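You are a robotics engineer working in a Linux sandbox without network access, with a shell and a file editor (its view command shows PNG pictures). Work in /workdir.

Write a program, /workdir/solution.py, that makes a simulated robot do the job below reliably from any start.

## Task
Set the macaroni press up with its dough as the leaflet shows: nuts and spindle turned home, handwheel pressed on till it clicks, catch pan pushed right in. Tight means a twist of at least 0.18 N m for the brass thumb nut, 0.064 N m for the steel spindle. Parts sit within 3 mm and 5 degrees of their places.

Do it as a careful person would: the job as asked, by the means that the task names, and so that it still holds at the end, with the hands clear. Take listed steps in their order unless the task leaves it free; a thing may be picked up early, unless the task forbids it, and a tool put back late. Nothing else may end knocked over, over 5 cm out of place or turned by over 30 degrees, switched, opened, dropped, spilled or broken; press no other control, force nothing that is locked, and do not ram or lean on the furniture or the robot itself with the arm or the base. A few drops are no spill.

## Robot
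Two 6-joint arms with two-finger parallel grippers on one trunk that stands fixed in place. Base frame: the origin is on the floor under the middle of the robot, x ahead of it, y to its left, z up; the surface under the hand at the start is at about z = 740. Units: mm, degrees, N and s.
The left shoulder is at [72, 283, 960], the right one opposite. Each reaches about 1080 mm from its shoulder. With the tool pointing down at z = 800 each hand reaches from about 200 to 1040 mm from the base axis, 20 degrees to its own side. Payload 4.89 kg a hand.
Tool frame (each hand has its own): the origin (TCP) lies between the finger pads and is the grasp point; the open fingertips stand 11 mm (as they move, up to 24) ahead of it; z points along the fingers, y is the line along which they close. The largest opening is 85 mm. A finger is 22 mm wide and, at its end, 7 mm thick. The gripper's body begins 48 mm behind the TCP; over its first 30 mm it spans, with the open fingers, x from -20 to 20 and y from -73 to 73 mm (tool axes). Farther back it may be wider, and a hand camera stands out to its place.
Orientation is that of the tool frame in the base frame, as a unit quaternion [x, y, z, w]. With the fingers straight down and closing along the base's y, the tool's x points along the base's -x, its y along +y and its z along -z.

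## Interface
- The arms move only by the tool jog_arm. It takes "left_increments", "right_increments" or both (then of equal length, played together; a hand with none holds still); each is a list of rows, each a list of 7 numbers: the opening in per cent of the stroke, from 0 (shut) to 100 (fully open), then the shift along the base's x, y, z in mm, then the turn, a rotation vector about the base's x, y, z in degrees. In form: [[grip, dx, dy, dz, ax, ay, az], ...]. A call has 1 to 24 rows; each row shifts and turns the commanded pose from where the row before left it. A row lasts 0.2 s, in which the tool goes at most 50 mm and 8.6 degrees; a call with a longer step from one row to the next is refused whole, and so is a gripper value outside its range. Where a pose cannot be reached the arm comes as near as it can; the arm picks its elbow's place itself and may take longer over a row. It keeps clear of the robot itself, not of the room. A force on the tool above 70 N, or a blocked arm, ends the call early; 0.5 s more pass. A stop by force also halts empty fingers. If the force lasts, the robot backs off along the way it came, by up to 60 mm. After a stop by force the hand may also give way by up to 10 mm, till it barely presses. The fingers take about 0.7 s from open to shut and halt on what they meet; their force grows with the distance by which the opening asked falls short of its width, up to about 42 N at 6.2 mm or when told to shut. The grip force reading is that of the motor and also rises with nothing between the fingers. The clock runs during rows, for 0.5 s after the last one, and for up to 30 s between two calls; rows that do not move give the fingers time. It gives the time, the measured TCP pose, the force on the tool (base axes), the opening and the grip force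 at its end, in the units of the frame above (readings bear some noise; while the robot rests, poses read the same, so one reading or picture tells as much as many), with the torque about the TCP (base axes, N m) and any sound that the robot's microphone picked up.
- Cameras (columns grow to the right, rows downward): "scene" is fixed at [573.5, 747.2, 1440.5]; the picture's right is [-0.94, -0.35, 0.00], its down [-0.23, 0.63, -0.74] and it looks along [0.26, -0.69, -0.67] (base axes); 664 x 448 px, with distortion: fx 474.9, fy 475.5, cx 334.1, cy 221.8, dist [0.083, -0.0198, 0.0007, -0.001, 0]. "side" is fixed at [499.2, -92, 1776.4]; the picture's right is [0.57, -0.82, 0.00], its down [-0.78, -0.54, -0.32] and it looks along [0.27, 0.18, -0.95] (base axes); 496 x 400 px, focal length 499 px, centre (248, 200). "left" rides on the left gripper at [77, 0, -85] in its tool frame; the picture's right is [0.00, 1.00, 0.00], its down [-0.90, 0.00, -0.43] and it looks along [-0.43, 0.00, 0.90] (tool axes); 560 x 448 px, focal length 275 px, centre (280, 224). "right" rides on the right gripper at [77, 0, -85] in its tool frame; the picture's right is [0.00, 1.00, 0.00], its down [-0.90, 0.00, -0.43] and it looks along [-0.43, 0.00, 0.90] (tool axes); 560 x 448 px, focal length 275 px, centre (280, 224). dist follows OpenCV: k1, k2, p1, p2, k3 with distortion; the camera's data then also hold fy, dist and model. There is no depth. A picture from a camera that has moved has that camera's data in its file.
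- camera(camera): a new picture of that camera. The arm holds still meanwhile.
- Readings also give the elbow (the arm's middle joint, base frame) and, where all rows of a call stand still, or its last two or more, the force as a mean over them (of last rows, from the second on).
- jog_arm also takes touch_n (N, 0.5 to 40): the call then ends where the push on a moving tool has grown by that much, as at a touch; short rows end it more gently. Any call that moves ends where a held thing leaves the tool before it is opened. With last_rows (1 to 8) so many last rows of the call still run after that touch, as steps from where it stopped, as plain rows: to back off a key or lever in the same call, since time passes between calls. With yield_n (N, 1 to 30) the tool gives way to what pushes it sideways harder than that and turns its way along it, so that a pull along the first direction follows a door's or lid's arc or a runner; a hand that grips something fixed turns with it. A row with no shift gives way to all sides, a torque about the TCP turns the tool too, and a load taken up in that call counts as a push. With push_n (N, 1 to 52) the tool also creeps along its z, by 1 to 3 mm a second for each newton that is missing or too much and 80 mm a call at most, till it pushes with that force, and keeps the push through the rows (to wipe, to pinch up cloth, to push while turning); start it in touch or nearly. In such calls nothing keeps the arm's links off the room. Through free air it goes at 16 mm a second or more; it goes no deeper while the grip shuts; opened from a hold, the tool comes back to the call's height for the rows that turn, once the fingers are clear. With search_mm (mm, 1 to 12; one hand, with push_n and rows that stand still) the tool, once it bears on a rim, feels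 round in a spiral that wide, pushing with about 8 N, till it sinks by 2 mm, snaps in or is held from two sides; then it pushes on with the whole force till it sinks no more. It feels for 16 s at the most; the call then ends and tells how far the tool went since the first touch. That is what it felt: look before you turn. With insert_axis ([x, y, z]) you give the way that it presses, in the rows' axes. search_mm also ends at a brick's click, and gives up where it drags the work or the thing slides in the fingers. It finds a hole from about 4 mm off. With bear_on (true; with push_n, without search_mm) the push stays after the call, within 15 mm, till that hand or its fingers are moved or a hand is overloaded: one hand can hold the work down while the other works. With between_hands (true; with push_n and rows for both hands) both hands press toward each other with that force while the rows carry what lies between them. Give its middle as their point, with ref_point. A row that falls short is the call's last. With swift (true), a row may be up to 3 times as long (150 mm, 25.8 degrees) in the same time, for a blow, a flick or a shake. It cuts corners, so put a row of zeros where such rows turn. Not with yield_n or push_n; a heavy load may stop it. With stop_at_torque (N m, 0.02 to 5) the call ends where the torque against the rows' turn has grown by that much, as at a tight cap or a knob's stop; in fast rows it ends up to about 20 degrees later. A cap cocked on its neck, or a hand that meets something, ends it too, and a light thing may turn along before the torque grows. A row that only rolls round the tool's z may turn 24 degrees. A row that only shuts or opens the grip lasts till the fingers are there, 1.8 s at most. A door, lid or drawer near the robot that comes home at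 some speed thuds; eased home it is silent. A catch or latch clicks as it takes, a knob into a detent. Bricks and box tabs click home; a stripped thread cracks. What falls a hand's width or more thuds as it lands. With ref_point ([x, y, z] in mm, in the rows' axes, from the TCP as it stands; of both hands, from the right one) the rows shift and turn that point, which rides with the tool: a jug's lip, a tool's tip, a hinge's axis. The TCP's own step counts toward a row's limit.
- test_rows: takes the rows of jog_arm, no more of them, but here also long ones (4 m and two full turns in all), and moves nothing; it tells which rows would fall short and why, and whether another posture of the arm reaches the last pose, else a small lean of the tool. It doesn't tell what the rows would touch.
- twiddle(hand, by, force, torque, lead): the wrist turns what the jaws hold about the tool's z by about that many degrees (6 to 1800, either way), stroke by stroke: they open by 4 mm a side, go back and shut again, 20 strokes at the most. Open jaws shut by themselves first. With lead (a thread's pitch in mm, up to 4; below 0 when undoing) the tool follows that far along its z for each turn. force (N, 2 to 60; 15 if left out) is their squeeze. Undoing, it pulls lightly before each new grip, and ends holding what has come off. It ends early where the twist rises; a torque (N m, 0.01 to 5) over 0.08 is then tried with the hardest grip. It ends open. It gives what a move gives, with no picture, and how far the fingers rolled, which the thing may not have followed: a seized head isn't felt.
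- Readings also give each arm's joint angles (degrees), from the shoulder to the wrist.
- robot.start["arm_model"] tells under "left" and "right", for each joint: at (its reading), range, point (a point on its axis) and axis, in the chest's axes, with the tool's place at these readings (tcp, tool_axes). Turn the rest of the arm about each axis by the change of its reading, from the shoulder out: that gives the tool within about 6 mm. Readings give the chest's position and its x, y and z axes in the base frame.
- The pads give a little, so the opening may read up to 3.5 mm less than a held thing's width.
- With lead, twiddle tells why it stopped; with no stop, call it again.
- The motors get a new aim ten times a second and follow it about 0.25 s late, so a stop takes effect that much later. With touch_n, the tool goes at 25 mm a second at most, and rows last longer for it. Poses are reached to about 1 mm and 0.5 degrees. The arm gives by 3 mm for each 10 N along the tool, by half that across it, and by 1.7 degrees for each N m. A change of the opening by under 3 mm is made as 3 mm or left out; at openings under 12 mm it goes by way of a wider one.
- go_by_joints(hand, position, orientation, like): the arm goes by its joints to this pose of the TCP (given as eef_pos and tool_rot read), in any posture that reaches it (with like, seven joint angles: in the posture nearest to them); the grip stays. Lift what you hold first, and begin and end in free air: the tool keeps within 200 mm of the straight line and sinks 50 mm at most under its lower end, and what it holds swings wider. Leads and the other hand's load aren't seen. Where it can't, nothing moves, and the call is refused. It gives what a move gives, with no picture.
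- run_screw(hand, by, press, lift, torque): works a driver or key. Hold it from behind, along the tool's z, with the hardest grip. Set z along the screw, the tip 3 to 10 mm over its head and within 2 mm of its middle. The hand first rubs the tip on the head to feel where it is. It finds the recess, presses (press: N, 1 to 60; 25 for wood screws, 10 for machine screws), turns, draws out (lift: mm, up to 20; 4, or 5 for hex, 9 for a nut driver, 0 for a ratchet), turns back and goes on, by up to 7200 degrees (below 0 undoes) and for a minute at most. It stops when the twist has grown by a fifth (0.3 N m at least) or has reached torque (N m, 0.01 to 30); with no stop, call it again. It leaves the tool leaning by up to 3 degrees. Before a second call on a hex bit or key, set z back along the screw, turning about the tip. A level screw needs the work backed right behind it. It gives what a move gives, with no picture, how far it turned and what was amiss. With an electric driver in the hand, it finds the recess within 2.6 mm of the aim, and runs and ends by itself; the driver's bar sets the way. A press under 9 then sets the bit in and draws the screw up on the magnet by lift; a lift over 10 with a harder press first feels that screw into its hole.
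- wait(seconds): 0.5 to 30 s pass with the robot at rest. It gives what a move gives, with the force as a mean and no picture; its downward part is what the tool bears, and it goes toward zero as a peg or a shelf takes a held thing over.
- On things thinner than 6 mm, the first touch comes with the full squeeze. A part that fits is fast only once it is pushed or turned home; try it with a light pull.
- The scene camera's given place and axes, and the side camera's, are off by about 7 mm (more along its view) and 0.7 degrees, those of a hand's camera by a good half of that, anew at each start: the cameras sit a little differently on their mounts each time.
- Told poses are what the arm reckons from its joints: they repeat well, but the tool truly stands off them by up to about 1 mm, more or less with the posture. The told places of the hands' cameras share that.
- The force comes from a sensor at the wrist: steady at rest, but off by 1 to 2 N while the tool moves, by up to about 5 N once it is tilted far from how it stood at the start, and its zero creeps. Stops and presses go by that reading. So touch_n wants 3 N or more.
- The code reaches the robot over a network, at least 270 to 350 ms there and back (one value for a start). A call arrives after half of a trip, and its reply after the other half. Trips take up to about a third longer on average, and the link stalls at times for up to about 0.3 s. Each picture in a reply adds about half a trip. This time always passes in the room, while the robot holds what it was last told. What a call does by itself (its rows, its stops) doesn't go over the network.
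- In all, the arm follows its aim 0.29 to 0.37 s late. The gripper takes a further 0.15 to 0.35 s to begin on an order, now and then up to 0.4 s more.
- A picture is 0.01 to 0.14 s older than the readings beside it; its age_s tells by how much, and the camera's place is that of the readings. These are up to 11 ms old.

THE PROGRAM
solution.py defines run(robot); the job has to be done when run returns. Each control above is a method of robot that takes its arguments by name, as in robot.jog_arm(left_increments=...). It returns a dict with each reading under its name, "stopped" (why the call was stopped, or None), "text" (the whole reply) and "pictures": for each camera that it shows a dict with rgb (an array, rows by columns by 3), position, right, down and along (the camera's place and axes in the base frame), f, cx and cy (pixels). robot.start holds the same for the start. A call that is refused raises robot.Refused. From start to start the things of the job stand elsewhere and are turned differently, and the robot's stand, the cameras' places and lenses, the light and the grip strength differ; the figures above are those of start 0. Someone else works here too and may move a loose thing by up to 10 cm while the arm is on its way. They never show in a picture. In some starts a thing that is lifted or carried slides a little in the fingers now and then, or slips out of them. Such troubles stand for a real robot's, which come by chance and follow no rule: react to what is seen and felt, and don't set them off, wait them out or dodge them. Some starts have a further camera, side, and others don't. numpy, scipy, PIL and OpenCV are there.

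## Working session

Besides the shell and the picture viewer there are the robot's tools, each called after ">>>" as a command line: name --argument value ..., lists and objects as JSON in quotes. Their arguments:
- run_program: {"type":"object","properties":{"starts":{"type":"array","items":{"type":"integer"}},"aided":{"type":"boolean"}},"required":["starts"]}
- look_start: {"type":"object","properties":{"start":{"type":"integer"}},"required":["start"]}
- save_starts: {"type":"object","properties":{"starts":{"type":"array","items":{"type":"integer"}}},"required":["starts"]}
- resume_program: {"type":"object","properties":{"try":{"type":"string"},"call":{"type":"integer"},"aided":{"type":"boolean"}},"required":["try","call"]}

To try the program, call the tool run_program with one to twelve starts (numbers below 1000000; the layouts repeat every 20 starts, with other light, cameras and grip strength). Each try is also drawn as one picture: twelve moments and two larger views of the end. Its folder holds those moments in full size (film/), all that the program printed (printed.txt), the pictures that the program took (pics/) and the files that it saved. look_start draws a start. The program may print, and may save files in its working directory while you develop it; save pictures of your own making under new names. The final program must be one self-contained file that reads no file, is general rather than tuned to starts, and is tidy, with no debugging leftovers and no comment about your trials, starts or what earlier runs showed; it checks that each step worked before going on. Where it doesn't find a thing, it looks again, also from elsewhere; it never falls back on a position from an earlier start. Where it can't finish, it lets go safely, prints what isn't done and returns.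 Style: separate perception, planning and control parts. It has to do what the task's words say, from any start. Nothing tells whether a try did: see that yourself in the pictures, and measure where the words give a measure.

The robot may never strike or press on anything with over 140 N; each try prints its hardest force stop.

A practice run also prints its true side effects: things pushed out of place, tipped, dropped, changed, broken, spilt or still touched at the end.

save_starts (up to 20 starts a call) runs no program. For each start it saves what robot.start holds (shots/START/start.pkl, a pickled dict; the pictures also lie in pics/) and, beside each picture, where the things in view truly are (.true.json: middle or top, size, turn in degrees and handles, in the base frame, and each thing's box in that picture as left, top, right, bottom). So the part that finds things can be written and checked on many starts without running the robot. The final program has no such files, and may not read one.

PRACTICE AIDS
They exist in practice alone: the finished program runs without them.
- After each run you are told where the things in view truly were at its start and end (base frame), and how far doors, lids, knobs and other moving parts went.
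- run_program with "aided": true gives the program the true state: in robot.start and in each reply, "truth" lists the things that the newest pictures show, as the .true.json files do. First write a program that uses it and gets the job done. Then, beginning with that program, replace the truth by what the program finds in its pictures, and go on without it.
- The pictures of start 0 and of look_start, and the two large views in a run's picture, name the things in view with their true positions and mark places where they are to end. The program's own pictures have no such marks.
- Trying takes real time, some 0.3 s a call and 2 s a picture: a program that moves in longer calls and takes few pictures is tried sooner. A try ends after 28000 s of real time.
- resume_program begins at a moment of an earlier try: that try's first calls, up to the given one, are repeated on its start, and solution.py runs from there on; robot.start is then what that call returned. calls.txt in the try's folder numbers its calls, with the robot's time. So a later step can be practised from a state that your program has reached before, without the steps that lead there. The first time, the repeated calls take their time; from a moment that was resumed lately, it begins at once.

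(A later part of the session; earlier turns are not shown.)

>>> run_program --starts '[23,24,25,26,27,28,29,30,31]' --aided true

```text
start 23: the program ran to its end; ended at 122 s after 90 calls; force stops 0; side effects: none; picture: runs/011_start23/film.png
truly, at the start (base frame, mm): red press stand middle [708.0, -25.0, 837.0], turned 31.0 degrees; brass macaroni die middle [567.0, 200.0, 756.0], turned 88.0 degrees; steel barrel middle [775.0, 165.0, 786.0], turned -90.0 degrees; pasta dough middle [610.0, 300.0, 776.0], turned -74.0 degrees; white plunger middle [692.0, 165.0, 763.0], turned -90.0 degrees; red press bridge middle [596.0, -250.0, 756.0], turned 83.0 degrees; steel catch pan middle [763.0, 309.0, 758.0], turned 75.0 degrees; brass thumb nut middle [660.0, -186.0, 757.0], turned 26.0 degrees; brass thumb nut middle [694.0, -342.0, 757.0], turned -87.0 degrees; steel spindle middle [770.0, -315.0, 792.0], turned -90.0 degrees; black handwheel middle [787.0, -252.0, 762.0], turned 105.0 degrees; fittings board middle [690.0, -260.0, 759.0], turned -90.0 degrees; dough board middle [690.0, 210.0, 744.0], turned -90.0 degrees; red napkin middle [669.0, -559.0, 758.0], its own corners [[664.0, -644.0, 741.0], [582.0, -525.0, 741.0], [612.0, -513.0, 741.0], [768.0, -526.0, 741.0]], 29% lying open; blue t-shirt middle [698.0, 554.0, 784.0], its own corners (two of the hem, then the upper outer ends) [[809.0, 558.0, 743.0], [695.0, 555.0, 741.0], [798.0, 625.0, 741.0], [773.0, 495.0, 741.0]], the middle of its top edge [575.0, 586.0, 743.0], 12% lying open
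truly, at the end (base frame, mm): red press stand middle [708.0, -25.0, 837.0], turned 31.0 degrees; brass macaroni die middle [567.0, 200.0, 756.0], turned 88.0 degrees; steel barrel middle [775.0, 165.0, 786.0], turned -90.0 degrees; pasta dough middle [610.0, 300.0, 776.0], turned -74.0 degrees; white plunger middle [692.0, 165.0, 763.0], turned -90.0 degrees; red press bridge middle [596.0, -250.0, 756.0], turned 83.0 degrees; steel catch pan middle [763.0, 309.0, 758.0], turned 75.0 degrees; brass thumb nut middle [660.0, -186.0, 757.0], turned 26.0 degrees; brass thumb nut middle [694.0, -342.0, 757.0], turned -87.0 degrees; steel spindle middle [770.0, -315.0, 792.0], turned -90.0 degrees; black handwheel middle [787.0, -252.0, 762.0], turned 105.0 degrees; blue t-shirt middle [698.0, 554.0, 784.0], its own corners (two of the hem, then the upper outer ends) [[809.0, 558.0, 743.0], [695.0, 555.0, 741.0], [798.0, 625.0, 741.0], [773.0, 495.0, 741.0]], the middle of its top edge [575.0, 586.0, 743.0], 12% lying open; red napkin middle [669.0, -559.0, 758.0], its own corners [[664.0, -644.0, 741.0], [582.0, -525.0, 741.0], [612.0, -513.0, 741.0], [768.0, -526.0, 741.0]], 29% lying open; fittings board middle [690.0, -260.0, 759.0], turned -90.0 degrees; dough board middle [690.0, 210.0, 744.0], turned -90.0 degrees

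start 24: the program ran to its end; ended at 123 s after 90 calls; force stops 0; side effects: none; picture: runs/011_start24/film.png
truly, at the start (base frame, mm): red press stand middle [653.0, 44.0, 837.0], turned -97.0 degrees; brass macaroni die middle [610.0, 215.0, 757.0], turned -90.0 degrees; steel barrel middle [798.0, 233.0, 786.0], turned 90.0 degrees; pasta dough middle [655.0, 413.0, 764.0], turned -7.0 degrees; white plunger middle [692.0, 215.0, 763.0], turned -90.0 degrees; red press bridge middle [562.0, -217.0, 755.0], turned 138.0 degrees; steel catch pan middle [790.0, 372.0, 756.0], turned 180.0 degrees; brass thumb nut middle [697.0, -165.0, 757.0], turned 37.0 degrees; brass thumb nut middle [680.0, -280.0, 757.0], turned 21.0 degrees; steel spindle middle [770.0, -265.0, 792.0], turned -90.0 degrees; black handwheel middle [780.0, -117.0, 762.0], turned -173.0 degrees; dough board middle [690.0, 260.0, 744.0], turned -90.0 degrees; fittings board middle [690.0, -210.0, 759.0], turned -90.0 degrees; blue t-shirt middle [698.0, 604.0, 784.0], its own corners (two of the hem, then the upper outer ends) [[809.0, 608.0, 743.0], [695.0, 605.0, 741.0], [798.0, 675.0, 741.0], [773.0, 545.0, 741.0]], the middle of its top edge [575.0, 636.0, 743.0], 12% lying open
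truly, at the end (base frame, mm): red press stand middle [653.0, 44.0, 837.0], turned -97.0 degrees; brass macaroni die middle [610.0, 215.0, 757.0], turned -90.0 degrees; steel barrel middle [798.0, 233.0, 786.0], turned 90.0 degrees; pasta dough middle [655.0, 413.0, 764.0], turned -7.0 degrees; white plunger middle [692.0, 215.0, 763.0], turned -90.0 degrees; red press bridge middle [562.0, -217.0, 755.0], turned 138.0 degrees; steel catch pan middle [790.0, 372.0, 756.0], turned 180.0 degrees; brass thumb nut middle [697.0, -165.0, 757.0], turned 37.0 degrees; brass thumb nut middle [680.0, -280.0, 757.0], turned 21.0 degrees; steel spindle middle [770.0, -265.0, 792.0], turned -90.0 degrees; black handwheel middle [780.0, -117.0, 762.0], turned -173.0 degrees; blue t-shirt middle [698.0, 604.0, 784.0], its own corners (two of the hem, then the upper outer ends) [[809.0, 608.0, 743.0], [695.0, 605.0, 741.0], [798.0, 675.0, 741.0], [773.0, 545.0, 741.0]], the middle of its top edge [575.0, 636.0, 743.0], 12% lying open; red napkin middle [669.0, -509.0, 758.0], its own corners [[664.0, -594.0, 741.0], [582.0, -475.0, 741.0], [612.0, -463.0, 741.0], [768.0, -476.0, 741.0]], 29% lying open; fittings board middle [690.0, -210.0, 759.0], turned -90.0 degrees; dough board middle [690.0, 260.0, 744.0], turned -90.0 degrees

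start 25: the program ran to its end; ended at 131 s after 90 calls; force stops 0; side effects: none; picture: runs/011_start25/film.png
truly, at the start (base frame, mm): red press stand middle [678.0, 22.0, 837.0], turned 173.0 degrees; brass macaroni die middle [510.0, 188.0, 755.0], turned -119.0 degrees; steel barrel middle [744.0, 217.0, 786.0], turned 134.0 degrees; pasta dough middle [541.0, 414.0, 764.0], turned 2.0 degrees; white plunger middle [638.0, 214.0, 763.0], turned -90.0 degrees; red press bridge middle [536.0, -168.0, 756.0], turned -79.0 degrees; steel catch pan middle [673.0, 363.0, 757.0], turned -103.0 degrees; brass thumb nut middle [631.0, -141.0, 757.0], turned -176.0 degrees; brass thumb nut middle [599.0, -296.0, 757.0], turned -27.0 degrees; steel spindle middle [718.0, -279.0, 792.0], turned -94.0 degrees; black handwheel middle [763.0, -171.0, 762.0], turned -63.0 degrees; fittings board middle [641.0, -219.0, 759.0], turned -94.0 degrees; dough board middle [636.0, 259.0, 744.0], turned -90.0 degrees; blue t-shirt middle [648.0, 604.0, 784.0], its own corners (two of the hem, then the upper outer ends) [[759.0, 608.0, 743.0], [645.0, 605.0, 741.0], [748.0, 675.0, 741.0], [723.0, 545.0, 741.0]], the middle of its top edge [525.0, 636.0, 743.0], 12% lying open; press leaflet middle [919.0, 244.0, 873.0], turned -87.0 degrees; red napkin middle [619.0, -509.0, 758.0], its own corners [[614.0, -594.0, 741.0], [532.0, -475.0, 741.0], [562.0, -463.0, 741.0], [718.0, -476.0, 741.0]], 29% lying open
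truly, at the end (base frame, mm): red press stand middle [678.0, 22.0, 837.0], turned 173.0 degrees; brass macaroni die middle [510.0, 188.0, 755.0], turned -119.0 degrees; steel barrel middle [744.0, 217.0, 786.0], turned 134.0 degrees; pasta dough middle [541.0, 414.0, 764.0], turned 2.0 degrees; white plunger middle [638.0, 214.0, 763.0], turned -90.0 degrees; red press bridge middle [536.0, -168.0, 756.0], turned -79.0 degrees; steel catch pan middle [673.0, 363.0, 757.0], turned -103.0 degrees; brass thumb nut middle [631.0, -141.0, 757.0], turned -176.0 degrees; brass thumb nut middle [599.0, -296.0, 757.0], turned -27.0 degrees; steel spindle middle [718.0, -279.0, 792.0], turned -94.0 degrees; black handwheel middle [763.0, -171.0, 762.0], turned -63.0 degrees; red napkin middle [619.0, -509.0, 758.0], its own corners [[614.0, -594.0, 741.0], [532.0, -475.0, 741.0], [562.0, -463.0, 741.0], [718.0, -476.0, 741.0]], 29% lying open; dough board middle [636.0, 259.0, 744.0], turned -90.0 degrees; fittings board middle [641.0, -219.0, 759.0], turned -94.0 degrees; blue t-shirt middle [648.0, 604.0, 784.0], its own corners (two of the hem, then the upper outer ends) [[759.0, 608.0, 743.0], [645.0, 605.0, 741.0], [748.0, 675.0, 741.0], [723.0, 545.0, 741.0]], the middle of its top edge [525.0, 636.0, 743.0], 12% lying open

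start 26: the program ran to its end; ended at 125 s after 90 calls; force stops 0; side effects: none; picture: runs/011_start26/film.png
truly, at the start (base frame, mm): red press stand middle [638.0, -129.0, 837.0], turned 177.0 degrees; brass macaroni die middle [521.0, 73.0, 757.0], turned 28.0 degrees; steel barrel middle [756.0, 32.0, 784.0], turned 26.0 degrees; pasta dough middle [522.0, 266.0, 764.0], turned -155.0 degrees; white plunger middle [636.0, 35.0, 763.0], turned -75.0 degrees; red press bridge middle [548.0, -369.0, 756.0], turned -82.0 degrees; steel catch pan middle [744.0, 206.0, 759.0], turned 3.0 degrees; brass thumb nut middle [631.0, -276.0, 757.0], turned -16.0 degrees; brass thumb nut middle [627.0, -399.0, 757.0], turned -82.0 degrees; steel spindle middle [723.0, -401.0, 792.0], turned -82.0 degrees; black handwheel middle [736.0, -326.0, 762.0], turned 145.0 degrees; dough board middle [640.0, 110.0, 744.0], turned -90.0 degrees; fittings board middle [637.0, -357.0, 759.0], turned -82.0 degrees; red napkin middle [619.0, -659.0, 758.0], its own corners [[614.0, -744.0, 741.0], [532.0, -625.0, 741.0], [562.0, -613.0, 741.0], [718.0, -626.0, 741.0]], 29% lying open; press leaflet middle [916.0, 84.0, 873.0], turned -89.0 degrees
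truly, at the end (base frame, mm): red press stand middle [638.0, -129.0, 837.0], turned 177.0 degrees; brass macaroni die middle [521.0, 73.0, 757.0], turned 28.0 degrees; steel barrel middle [756.0, 32.0, 784.0], turned 26.0 degrees; pasta dough middle [522.0, 266.0, 764.0], turned -155.0 degrees; white plunger middle [636.0, 35.0, 763.0], turned -75.0 degrees; red press bridge middle [548.0, -369.0, 756.0], turned -82.0 degrees; steel catch pan middle [744.0, 206.0, 759.0], turned 3.0 degrees; brass thumb nut middle [631.0, -276.0, 757.0], turned -16.0 degrees; brass thumb nut middle [627.0, -399.0, 757.0], turned -82.0 degrees; steel spindle middle [723.0, -401.0, 792.0], turned -82.0 degrees; black handwheel middle [736.0, -326.0, 762.0], turned 145.0 degrees; red napkin middle [619.0, -659.0, 758.0], its own corners [[614.0, -744.0, 741.0], [532.0, -625.0, 741.0], [562.0, -613.0, 741.0], [718.0, -626.0, 741.0]], 29% lying open; dough board middle [640.0, 110.0, 744.0], turned -90.0 degrees; fittings board middle [637.0, -357.0, 759.0], turned -82.0 degrees; blue t-shirt middle [648.0, 454.0, 784.0], its own corners (two of the hem, then the upper outer ends) [[759.0, 458.0, 743.0], [645.0, 455.0, 741.0], [748.0, 525.0, 741.0], [723.0, 395.0, 741.0]], the middle of its top edge [525.0, 486.0, 743.0], 12% lying open

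start 27: the program ran to its end; ended at 117 s after 90 calls; force stops 0; side effects: none; picture: runs/011_start27/film.png
truly, at the start (base frame, mm): red press stand middle [597.0, -28.0, 837.0], turned -149.0 degrees; brass macaroni die middle [522.0, 178.0, 756.0], turned -124.0 degrees; steel barrel middle [730.0, 166.0, 786.0], turned -93.0 degrees; pasta dough middle [507.0, 311.0, 771.0], turned 2.0 degrees; white plunger middle [594.0, 261.0, 763.0], turned -93.0 degrees; red press bridge middle [544.0, -261.0, 756.0], turned -90.0 degrees; steel catch pan middle [689.0, 269.0, 759.0], turned -93.0 degrees; brass thumb nut middle [650.0, -263.0, 757.0], turned 178.0 degrees; brass thumb nut middle [603.0, -308.0, 757.0], turned -174.0 degrees; steel spindle middle [713.0, -317.0, 792.0], turned -90.0 degrees; black handwheel middle [732.0, -225.0, 762.0], turned 151.0 degrees; dough board middle [647.0, 215.0, 744.0], turned -93.0 degrees; fittings board middle [634.0, -262.0, 759.0], turned -90.0 degrees; press leaflet middle [912.0, 142.0, 873.0], turned -86.0 degrees; sauce ramekin middle [738.0, -313.0, 1450.0], turned -90.0 degrees; red napkin middle [619.0, -558.0, 758.0], its own corners [[614.0, -643.0, 741.0], [533.0, -525.0, 741.0], [562.0, -513.0, 741.0], [719.0, -525.0, 741.0]], 29% lying open
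truly, at the end (base frame, mm): red press stand middle [597.0, -28.0, 837.0], turned -149.0 degrees; brass macaroni die middle [522.0, 178.0, 756.0], turned -124.0 degrees; steel barrel middle [730.0, 166.0, 786.0], turned -93.0 degrees; pasta dough middle [507.0, 311.0, 771.0], turned 2.0 degrees; white plunger middle [594.0, 261.0, 763.0], turned -93.0 degrees; red press bridge middle [544.0, -261.0, 756.0], turned -90.0 degrees; steel catch pan middle [689.0, 269.0, 759.0], turned -93.0 degrees; brass thumb nut middle [650.0, -263.0, 757.0], turned 178.0 degrees; brass thumb nut middle [603.0, -308.0, 757.0], turned -174.0 degrees; steel spindle middle [713.0, -317.0, 792.0], turned -90.0 degrees; black handwheel middle [732.0, -225.0, 762.0], turned 151.0 degrees; red napkin middle [619.0, -558.0, 758.0], its own corners [[614.0, -643.0, 741.0], [533.0, -525.0, 741.0], [562.0, -513.0, 741.0], [719.0, -525.0, 741.0]], 29% lying open; dough board middle [647.0, 215.0, 744.0], turned -93.0 degrees; fittings board middle [634.0, -262.0, 759.0], turned -90.0 degrees; blue t-shirt middle [647.0, 555.0, 784.0], its own corners (two of the hem, then the upper outer ends) [[759.0, 558.0, 743.0], [645.0, 555.0, 741.0], [747.0, 626.0, 741.0], [723.0, 495.0, 741.0]], the middle of its top edge [524.0, 586.0, 743.0], 12% lying open

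start 28: the program ran to its end; ended at 117 s after 90 calls; force stops 0; side effects: none; picture: runs/011_start28/film.png
truly, at the start (base frame, mm): red press stand middle [702.0, 19.0, 837.0], turned 95.0 degrees; brass macaroni die middle [561.0, 186.0, 757.0], turned 73.0 degrees; steel barrel middle [740.0, 199.0, 786.0], turned 77.0 degrees; pasta dough middle [526.0, 294.0, 776.0], turned -47.0 degrees; white plunger middle [664.0, 183.0, 763.0], turned -87.0 degrees; red press bridge middle [550.0, -210.0, 756.0], turned -90.0 degrees; steel catch pan middle [680.0, 360.0, 759.0], turned 173.0 degrees; brass thumb nut middle [630.0, -132.0, 757.0], turned -10.0 degrees; brass thumb nut middle [631.0, -338.0, 748.0], turned 57.0 degrees; steel spindle middle [720.0, -265.0, 792.0], turned -90.0 degrees; black handwheel middle [704.0, -195.0, 762.0], turned 29.0 degrees; fittings board middle [640.0, -210.0, 759.0], turned -90.0 degrees; dough board middle [640.0, 260.0, 744.0], turned -90.0 degrees; sauce ramekin middle [738.0, -263.0, 1450.0], turned -90.0 degrees; red sauce cap middle [738.0, -350.0, 1435.0], turned -90.0 degrees
truly, at the end (base frame, mm): red press stand middle [702.0, 19.0, 837.0], turned 95.0 degrees; brass macaroni die middle [561.0, 186.0, 757.0], turned 73.0 degrees; steel barrel middle [740.0, 199.0, 786.0], turned 77.0 degrees; pasta dough middle [526.0, 294.0, 776.0], turned -47.0 degrees; white plunger middle [664.0, 183.0, 763.0], turned -87.0 degrees; red press bridge middle [550.0, -210.0, 756.0], turned -90.0 degrees; steel catch pan middle [680.0, 360.0, 759.0], turned 173.0 degrees; brass thumb nut middle [630.0, -132.0, 757.0], turned -10.0 degrees; brass thumb nut middle [631.0, -338.0, 748.0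], turned 57.0 degrees; steel spindle middle [720.0, -265.0, 792.0], turned -90.0 degrees; black handwheel middle [704.0, -195.0, 762.0], turned 29.0 degrees; red napkin middle [619.0, -509.0, 758.0], its own corners [[614.0, -594.0, 741.0], [532.0, -475.0, 741.0], [562.0, -463.0, 741.0], [718.0, -476.0, 741.0]], 29% lying open; dough board middle [640.0, 260.0, 744.0], turned -90.0 degrees; blue t-shirt middle [648.0, 604.0, 784.0], its own corners (two of the hem, then the upper outer ends) [[759.0, 608.0, 743.0], [645.0, 605.0, 741.0], [748.0, 675.0, 741.0], [723.0, 545.0, 741.0]], the middle of its top edge [525.0, 636.0, 743.0], 12% lying open; fittings board middle [640.0, -210.0, 759.0], turned -90.0 degrees

start 29: the program ran to its end; ended at 122 s after 90 calls; force stops 0; side effects: none; picture: runs/011_start29/film.png
truly, at the start (base frame, mm): red press stand middle [640.0, 25.0, 837.0], turned -90.0 degrees; brass macaroni die middle [551.0, 278.0, 757.0], turned 141.0 degrees; steel barrel middle [754.0, 173.0, 783.0], turned -163.0 degrees; pasta dough middle [560.0, 412.0, 764.0], turned 155.0 degrees; white plunger middle [642.0, 215.0, 763.0], turned -90.0 degrees; red press bridge middle [521.0, -180.0, 756.0], turned 126.0 degrees; steel catch pan middle [723.0, 330.0, 759.0], turned -73.0 degrees; brass thumb nut middle [692.0, -222.0, 757.0], turned -152.0 degrees; brass thumb nut middle [628.0, -303.0, 757.0], turned 0.0 degrees; steel spindle middle [723.0, -273.0, 792.0], turned -87.0 degrees; black handwheel middle [772.0, -154.0, 758.0], turned 32.0 degrees; fittings board middle [640.0, -222.0, 759.0], turned -87.0 degrees; dough board middle [640.0, 260.0, 744.0], turned -90.0 degrees; red napkin middle [619.0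, -509.0, 758.0], its own corners [[614.0, -594.0, 741.0], [532.0, -475.0, 741.0], [562.0, -463.0, 741.0], [718.0, -476.0, 741.0]], 29% lying open; sauce ramekin middle [738.0, -263.0, 1450.0], turned -90.0 degrees; press leaflet middle [919.0, 187.0, 873.0], turned -93.0 degrees
truly, at the end (base frame, mm): red press stand middle [640.0, 25.0, 837.0], turned -90.0 degrees; brass macaroni die middle [551.0, 278.0, 757.0], turned 141.0 degrees; steel barrel middle [754.0, 173.0, 783.0], turned -163.0 degrees; pasta dough middle [560.0, 412.0, 764.0], turned 155.0 degrees; white plunger middle [642.0, 215.0, 763.0], turned -90.0 degrees; red press bridge middle [521.0, -180.0, 756.0], turned 126.0 degrees; steel catch pan middle [723.0, 330.0, 759.0], turned -73.0 degrees; brass thumb nut middle [692.0, -222.0, 757.0], turned -152.0 degrees; brass thumb nut middle [628.0, -303.0, 757.0], turned 0.0 degrees; steel spindle middle [723.0, -273.0, 792.0], turned -87.0 degrees; black handwheel middle [772.0, -154.0, 758.0], turned 32.0 degrees; red napkin middle [619.0, -509.0, 758.0], its own corners [[614.0, -594.0, 741.0], [532.0, -475.0, 741.0], [562.0, -463.0, 741.0], [718.0, -476.0, 741.0]], 29% lying open; fittings board middle [640.0, -222.0, 759.0], turned -87.0 degrees; blue t-shirt middle [648.0, 604.0, 784.0], its own corners (two of the hem, then the upper outer ends) [[759.0, 608.0, 743.0], [645.0, 605.0, 741.0], [748.0, 675.0, 741.0], [723.0, 545.0, 741.0]], the middle of its top edge [525.0, 636.0, 743.0], 12% lying open; dough board middle [640.0, 260.0, 744.0], turned -90.0 degrees

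start 30: the program ran to its end; ended at 125 s after 90 calls; force stops 0; side effects: none; picture: runs/011_start30/film.png
truly, at the start (base frame, mm): red press stand middle [632.0, -85.0, 837.0], turned -180.0 degrees; brass macaroni die middle [605.0, 199.0, 757.0], turned -30.0 degrees; steel barrel middle [729.0, 84.0, 786.0], turned -92.0 degrees; pasta dough middle [468.0, 225.0, 764.0], turned 93.0 degrees; white plunger middle [646.0, 86.0, 763.0], turned -92.0 degrees; red press bridge middle [512.0, -241.0, 755.0], turned -33.0 degrees; steel catch pan middle [728.0, 234.0, 758.0], turned 71.0 degrees; brass thumb nut middle [663.0, -309.0, 757.0], turned -134.0 degrees; brass thumb nut middle [592.0, -382.0, 757.0], turned 167.0 degrees; steel spindle middle [720.0, -365.0, 792.0], turned -90.0 degrees; black handwheel middle [754.0, -231.0, 762.0], turned -117.0 degrees; fittings board middle [640.0, -310.0, 759.0], turned -90.0 degrees; dough board middle [646.0, 131.0, 744.0], turned -92.0 degrees; blue t-shirt middle [647.0, 505.0, 784.0], its own corners (two of the hem, then the upper outer ends) [[759.0, 508.0, 743.0], [645.0, 505.0, 741.0], [747.0, 576.0, 741.0], [723.0, 445.0, 741.0]], the middle of its top edge [524.0, 536.0, 743.0], 12% lying open; press leaflet middle [915.0, 123.0, 873.0], turned -91.0 degrees; red napkin middle [619.0, -608.0, 758.0], its own corners [[614.0, -693.0, 741.0], [533.0, -575.0, 741.0], [562.0, -563.0, 741.0], [719.0, -575.0, 741.0]], 29% lying open
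truly, at the end (base frame, mm): red press stand middle [632.0, -85.0, 837.0], turned -180.0 degrees; brass macaroni die middle [605.0, 199.0, 757.0], turned -30.0 degrees; steel barrel middle [729.0, 84.0, 786.0], turned -92.0 degrees; pasta dough middle [468.0, 225.0, 764.0], turned 93.0 degrees; white plunger middle [646.0, 86.0, 763.0], turned -92.0 degrees; red press bridge middle [512.0, -241.0, 755.0], turned -33.0 degrees; steel catch pan middle [728.0, 234.0, 758.0], turned 71.0 degrees; brass thumb nut middle [663.0, -309.0, 757.0], turned -134.0 degrees; brass thumb nut middle [592.0, -382.0, 757.0], turned 167.0 degrees; steel spindle middle [720.0, -365.0, 792.0], turned -90.0 degrees; black handwheel middle [754.0, -231.0, 762.0], turned -117.0 degrees; red napkin middle [619.0, -608.0, 758.0], its own corners [[614.0, -693.0, 741.0], [533.0, -575.0, 741.0], [562.0, -563.0, 741.0], [719.0, -575.0, 741.0]], 29% lying open; dough board middle [646.0, 131.0, 744.0], turned -92.0 degrees; fittings board middle [640.0, -310.0, 759.0], turned -90.0 degrees; blue t-shirt middle [647.0, 505.0, 784.0], its own corners (two of the hem, then the upper outer ends) [[759.0, 508.0, 743.0], [645.0, 505.0, 741.0], [747.0, 576.0, 741.0], [723.0, 445.0, 741.0]], the middle of its top edge [524.0, 536.0, 743.0], 12% lying open

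start 31: the program ran to its end; ended at 120 s after 90 calls; force stops 0; side effects: none; picture: runs/011_start31/film.png
truly, at the start (base frame, mm): red press stand middle [681.0, -29.0, 837.0], turned 168.0 degrees; brass macaroni die middle [587.0, 138.0, 757.0], turned 140.0 degrees; steel barrel middle [775.0, 165.0, 786.0], turned -90.0 degrees; pasta dough middle [599.0, 366.0, 764.0], turned 5.0 degrees; white plunger middle [693.0, 142.0, 763.0], turned -143.0 degrees; red press bridge middle [598.0, -253.0, 756.0], turned -93.0 degrees; steel catch pan middle [747.0, 262.0, 759.0], turned -90.0 degrees; brass thumb nut middle [718.0, -205.0, 757.0], turned 70.0 degrees; brass thumb nut middle [685.0, -362.0, 750.0], turned -115.0 degrees; steel spindle middle [764.0, -317.0, 792.0], turned -93.0 degrees; black handwheel middle [808.0, -228.0, 762.0], turned 166.0 degrees; fittings board middle [688.0, -257.0, 759.0], turned -93.0 degrees; dough board middle [690.0, 210.0, 744.0], turned -90.0 degrees; press leaflet middle [951.0, 131.0, 873.0], turned -88.0 degrees; blue t-shirt middle [698.0, 554.0, 784.0], its own corners (two of the hem, then the upper outer ends) [[809.0, 558.0, 743.0], [695.0, 555.0, 741.0], [798.0, 625.0, 741.0], [773.0, 495.0, 741.0]], the middle of its top edge [575.0, 586.0, 743.0], 12% lying open; red napkin middle [669.0, -559.0, 758.0], its own corners [[664.0, -644.0, 741.0], [582.0, -525.0, 741.0], [612.0, -513.0, 741.0], [768.0, -526.0, 741.0]], 29% lying open
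truly, at the end (base frame, mm): red press stand middle [681.0, -29.0, 837.0], turned 168.0 degrees; brass macaroni die middle [587.0, 138.0, 757.0], turned 140.0 degrees; steel barrel middle [775.0, 165.0, 786.0], turned -90.0 degrees; pasta dough middle [599.0, 366.0, 764.0], turned 5.0 degrees; white plunger middle [693.0, 142.0, 763.0], turned -143.0 degrees; red press bridge middle [598.0, -253.0, 756.0], turned -93.0 degrees; steel catch pan middle [747.0, 262.0, 759.0], turned -90.0 degrees; brass thumb nut middle [718.0, -205.0, 757.0], turned 70.0 degrees; brass thumb nut middle [685.0, -362.0, 750.0], turned -115.0 degrees; steel spindle middle [764.0, -317.0, 792.0], turned -93.0 degrees; black handwheel middle [808.0, -228.0, 762.0], turned 166.0 degrees; red napkin middle [669.0, -559.0, 758.0], its own corners [[664.0, -644.0, 741.0], [582.0, -525.0, 741.0], [612.0, -513.0, 741.0], [768.0, -526.0, 741.0]], 29% lying open; dough board middle [690.0, 210.0, 744.0], turned -90.0 degrees; fittings board middle [688.0, -257.0, 759.0], turned -93.0 degrees; blue t-shirt middle [698.0, 554.0, 784.0], its own corners (two of the hem, then the upper outer ends) [[809.0, 558.0, 743.0], [695.0, 555.0, 741.0], [798.0, 625.0, 741.0], [773.0, 495.0, 741.0]], the middle of its top edge [575.0, 586.0, 743.0], 12% lying open
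```

```bash
cd /workdir; ls; cat lib0.py; cat tools.py
```

```text
cal4_left.npy
cal4_right.npy
calib_off.py
collect.py
common.py
explore1.py
explore2.py
explore3.py
explore4.py
explore5.py
explore6.py
explore7.py
lib0.py
pics
runs
shots
solution.py
start0
tools.py
v
import numpy as np, pickle
from scipy.spatial.transform import Rotation as Rot
CAM=np.array([77.,0,-85])
def down(yaw=0,pitch=0,roll=0):
    # yaw about base z; pitch>0 tips fingers forward (away from camera side)
    R0=np.array([[-1,0,0],[0,1,0],[0,0,-1.]])
    return Rot.from_euler('z',yaw,degrees=True).as_matrix()@Rot.from_euler('y',-pitch,degrees=True).as_matrix()@Rot.from_euler('x',roll,degrees=True).as_matrix()@R0
class Arm:
    def __init__(s,robot,side,shared):
        s.r=robot; s.side=side; s.sh=shared; s.grip=100
    @property
    def last(s): return s.sh['last']
    @property
    def p(s): return np.array(s.last[s.side+'_eef_pos'],float)
    @property
    def R(s): return Rot.from_quat(s.last[s.side+'_tool_rot']).as_matrix()
    @property
    def F(s): return np.array(s.last[s.side+'_contact_force'],float)
    @property
    def w(s): return s.last[s.side+'_gripper_width']
    def jog(s,rows,**k):
        r=s.r.jog_arm(**{s.side+'_increments':[[float(x) for x in row] for row in rows]},**k); s.sh['last']=r; return r
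    def move(s,p,R=None,grip=None,step=45,**k):
        if grip is not None: s.grip=grip
        R=s.R if R is None else R
        d=np.array(p,float)-s.p; rv=Rot.from_matrix(R@s.R.T).as_rotvec(degrees=True)
        n=int(max(1,np.ceil(np.linalg.norm(d)/step),np.ceil(np.linalg.norm(rv)/8)))
        rows=[[s.grip,*(d/n),*(rv/n)]]*n
        for i in range(0,n,24): r=s.jog(rows[i:i+24],**k)
        return r
    def shot(s):
        r=s.r.camera(camera=s.side); return r
def brief(a,r,tag=''):
    extra={k:v for k,v in r.items() if not k.startswith(('left_','right_','chest','left joints','right joints')) and k not in('text','truth','pictures','time_s')}
    print(f"{tag:14s} t={r.get('time_s')} p={a.p} F={a.F} M={r[a.side+'_moment']} w={a.w} ff={r[a.side+'_finger_force']}",extra)
def tip(w): return 10.5+np.sqrt(57.09**2-(w/2-5)**2)-43.04
def tr(r,n): return [t for t in r['truth'] if t['name'].endswith(n)]
def trs(r,n): return [(t['centre'],t['yaw'],t['tilt']) for t in tr(r,n)]
import time
class Timed:
    def __init__(s,r): s.r=r; s.start=r.start; s.log=[]
    def __getattr__(s,n):
        f=getattr(s.r,n)
        if n=='Refused': return f
        def g(**k):
            t=time.time(); r=f(**k); s.log.append((n,time.time()-t)); return r
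        return g
    def report(s):
        for n in set(x[0] for x in s.log):
            v=[x[1] for x in s.log if x[0]==n]; print(n,len(v),'real',round(sum(v),1))
import pickle, json, numpy as np, cv2
from PIL import Image
def load(s): return pickle.load(open(f'/workdir/shots/{s}/start.pkl','rb'))
def truth(s): return json.load(open(f'/workdir/shots/{s}/pics/000_scene.true.json'))['things']
def save(name,img): Image.fromarray(np.ascontiguousarray(img)).save(f'/workdir/v/{name}.png')
def up(img,k): return cv2.resize(img,None,fx=k,fy=k,interpolation=cv2.INTER_CUBIC)
def ortho(p,CR,orig,ax,ay,rx,ry,k=3,step=20,gamma=0.7):
    C,R=CR
    xs=np.arange(rx[0],rx[1],1/k); ys=np.arange(ry[0],ry[1],1/k)
    X,Y=np.meshgrid(xs,ys); P=np.array(orig)+X[...,None]*np.array(ax)+Y[...,None]*np.array(ay)
    q=(P-C)@R; u=q[...,0]/q[...,2]*p['f']+279.5; v=q[...,1]/q[...,2]*p['f']+223.5
    im=cv2.remap(p['rgb'],u.astype('f4'),v.astype('f4'),cv2.INTER_CUBIC)
    im=(255*(im/255.)**gamma).astype('u1')
    for x in range(-400,400,step):
        if rx[0]<=x<rx[1]: 
            i=int((x-rx[0])*k); im[::5,i]=(0,255,255); cv2.putText(im,str(x),(i-10,12),0,0.4,(0,0,255),1)
        if ry[0]<=x<ry[1]: 
            i=int((x-ry[0])*k); im[i,::5]=(0,255,255); cv2.putText(im,str(x),(0,i+4),0,0.4,(0,0,255),1)
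    return im
```

```bash
cd /workdir; cat common.py; cat collect.py; ls runs; ls v | wc -l
```

```text
def brief(a,r,tag=''):
    extra={k:v for k,v in r.items() if not k.startswith(('left_','right_','chest','left joints','right joints','stopped ')) and k not in('text','truth','pictures','time_s') and v is not None}
    print(f"{tag:9s} t={r.get('time_s')} p={a.p} F={a.F} M={r[a.side+'_moment']} w={a.w} ff={r[a.side+'_finger_force']} j6={r[a.side+'_joint angles'][6]}",str(extra)[:400])
def setup(robot):
    global sh,L,Rr,T,out,O,sy,yaw,X,Y,NUTS
    sh={'last':robot.start}
    if 'left_eef_pos' not in robot.start: sh['last']=robot.wait(seconds=0.5)
    L=Arm(robot,'left',sh); Rr=Arm(robot,'right',sh)
    tt=robot.start['truth']
    T={t['name'].split()[-1]:t for t in tt}; NUTS=[t for t in tt if t['name'].endswith('nut')]
    out={}
    sy=T['stand']['yaw']; a=np.radians(sy); X=np.array([np.cos(a),np.sin(a)]); Y=np.array([-np.sin(a),np.cos(a)]); O=np.array(T['stand']['centre'][:2])+20*Y
    yaw=min([(sy+45+90*k+180)%360-180 for k in range(4)],key=abs)
def shot(a,name):
    c=a.shot(); out[name]=dict(c['pictures'][a.side],p=a.p,R=a.R,side=a.side,w=a.w,truth=c['truth']); pickle.dump(out,open('ex.pkl','wb')); return c
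Z=lambda a,n=2:[[a.grip,0,0,0,0,0,0]]*n
def go(a,p,R=None,**k):
    a.move(p,R,**k); a.jog(Z(a)); r=a.move(p,R,**k); return r
def pick(a,t,w,tipz,grip=0,yaw=0,H=1010):
    name=t['name'].split()[-1]
    c=t['centre']; a.move([*c[:2],max(a.p[2],980)],down(yaw),grip=min(100,(w+20)/.85)); z=tipz+tip(w)
    go(a,[*c[:2],z+60],down(yaw)); shot(a,name+'_pre')
    go(a,[*c[:2],z],down(yaw),step=15)
    for g in np.atleast_1d(grip):
        a.grip=g; a.jog(Z(a,1)); brief(a,a.jog(Z(a,3)),'shut')
    brief(a,a.move([*c[:2],z+50],step=15),'lift'); a.move([*c[:2],H])
    cc=shot(a,name+'_held'); print(trs(cc,name))
    if a.w<w-8:
        print('SLIPPED'); return pick(a,tr(cc,name)[0],w,tipz,grip,yaw,H)
    return z-(c[2]-t['size'][2]/2)
def lower(a,name,h,seat,yaw,xy=None,gap=15,H=1010,n=None):
    xy=O if xy is None else xy
    go(a,[*xy,H],down(yaw)); shot(a,name+'_over')
    go(a,[*xy,seat+h+gap],down(yaw),step=25); print(trs(shot(a,name+'_near'),name))
    r=a.jog([[a.grip,0,0,-2,0,0,0]]*(n or int(gap/2+4)),touch_n=5); brief(a,r,'touch'); print('bottom at',a.p[2]-h-740)
    print(trs(shot(a,name+'_in'),name))
def release(a,name,w,H=1010):
    a.grip=min(100,w/.85); brief(a,a.jog(Z(a,1)),'open')
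    a.move([*a.p[:2],H],step=25); a.jog(Z(a)); print(trs(shot(a,name+'_done'),name))
def run(robot):
    setup(robot); rng=np.random.default_rng(int(robot.start['left_eef_pos'][0]*10))
    def glide(a,p,R):
        d=np.array(p,float)-a.p; rv=Rot.from_matrix(R@a.R.T).as_rotvec(degrees=True)
        pure=False
        n=int(max(2,np.ceil(np.linalg.norm(d)/45)+1,np.ceil(np.linalg.norm(rv)/8.3)+1))
        w=np.ones(n); w[-1]=0.3; w/=w.sum()
        rows=[[a.grip,*(d*k),*(rv*k)] for k in w]
        for i in range(0,n,24): r=a.jog(rows[i:i+24])
        if r['stopped']: print(r['stopped'])
    def snap(a,name):
        c=a.shot(); out[a.side+':'+name]=dict(c['pictures'][a.side],p=a.p,R=a.R,side=a.side,w=a.w,truth=c['truth'])
    for a,sg in ((L,1),(Rr,-1)):
        for i,(x,y,z) in enumerate(((540,300,1030),(730,330,1020),(690,170,1030))):
            glide(a,[x,O[1]*0+sg*y+T['stand']['centre'][1],z],down()); snap(a,'survey%d'%i)
        for i,(yw,z,pitch) in enumerate(((-60,1000,0),(0,1030,-12),(60,1000,0))):
            R=down(yw*sg,pitch); p=np.r_[O,z]+R[:,0]*[1,1,0]*(-30 if pitch==0 else -70)
            glide(a,p,R); snap(a,'stand%d'%i)
        names=['die','barrel','dough','plunger','pan'] if sg>0 else ['bridge','nut0','nut1','spindle','handwheel']
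        first=True
        for n in names:
            t=NUTS[int(n[3])] if n.startswith('nut') else T[n]
            c=np.array(t['centre'])+np.r_[rng.uniform(-6,6,2),0]
            z={'barrel':915,'spindle':925,'bridge':900}.get(n,880)
            if first: glide(a,[c[0],O[1]+sg*230,1000],down()); first=False
            near=np.hypot(*(c[:2]-O))<215
            if near: z=max(z,905)
            glide(a,[*a.p[:2],max(a.p[2],960)],down()); glide(a,[c[0]+10,c[1],960],down())
            glide(a,[c[0]+10,c[1],z],down()); snap(a,n+'_a')
            glide(a,[c[0]+60,c[1]+sg*65,z],down()); snap(a,n+'_b')
        glide(a,[*a.p[:2],1000],down()); glide(a,[520,O[1]+sg*380,1020],down())
    out['start']=robot.start
    pickle.dump(out,open('ex.pkl','wb'))
002_start4
003_start4
004_start4
005_start13
006_start13
007_start13
008_start13
009_start2
010_start0
010_start1
011_start23
011_start24
011_start25
011_start26
011_start27
011_start28
011_start29
011_start30
011_start31
4
```

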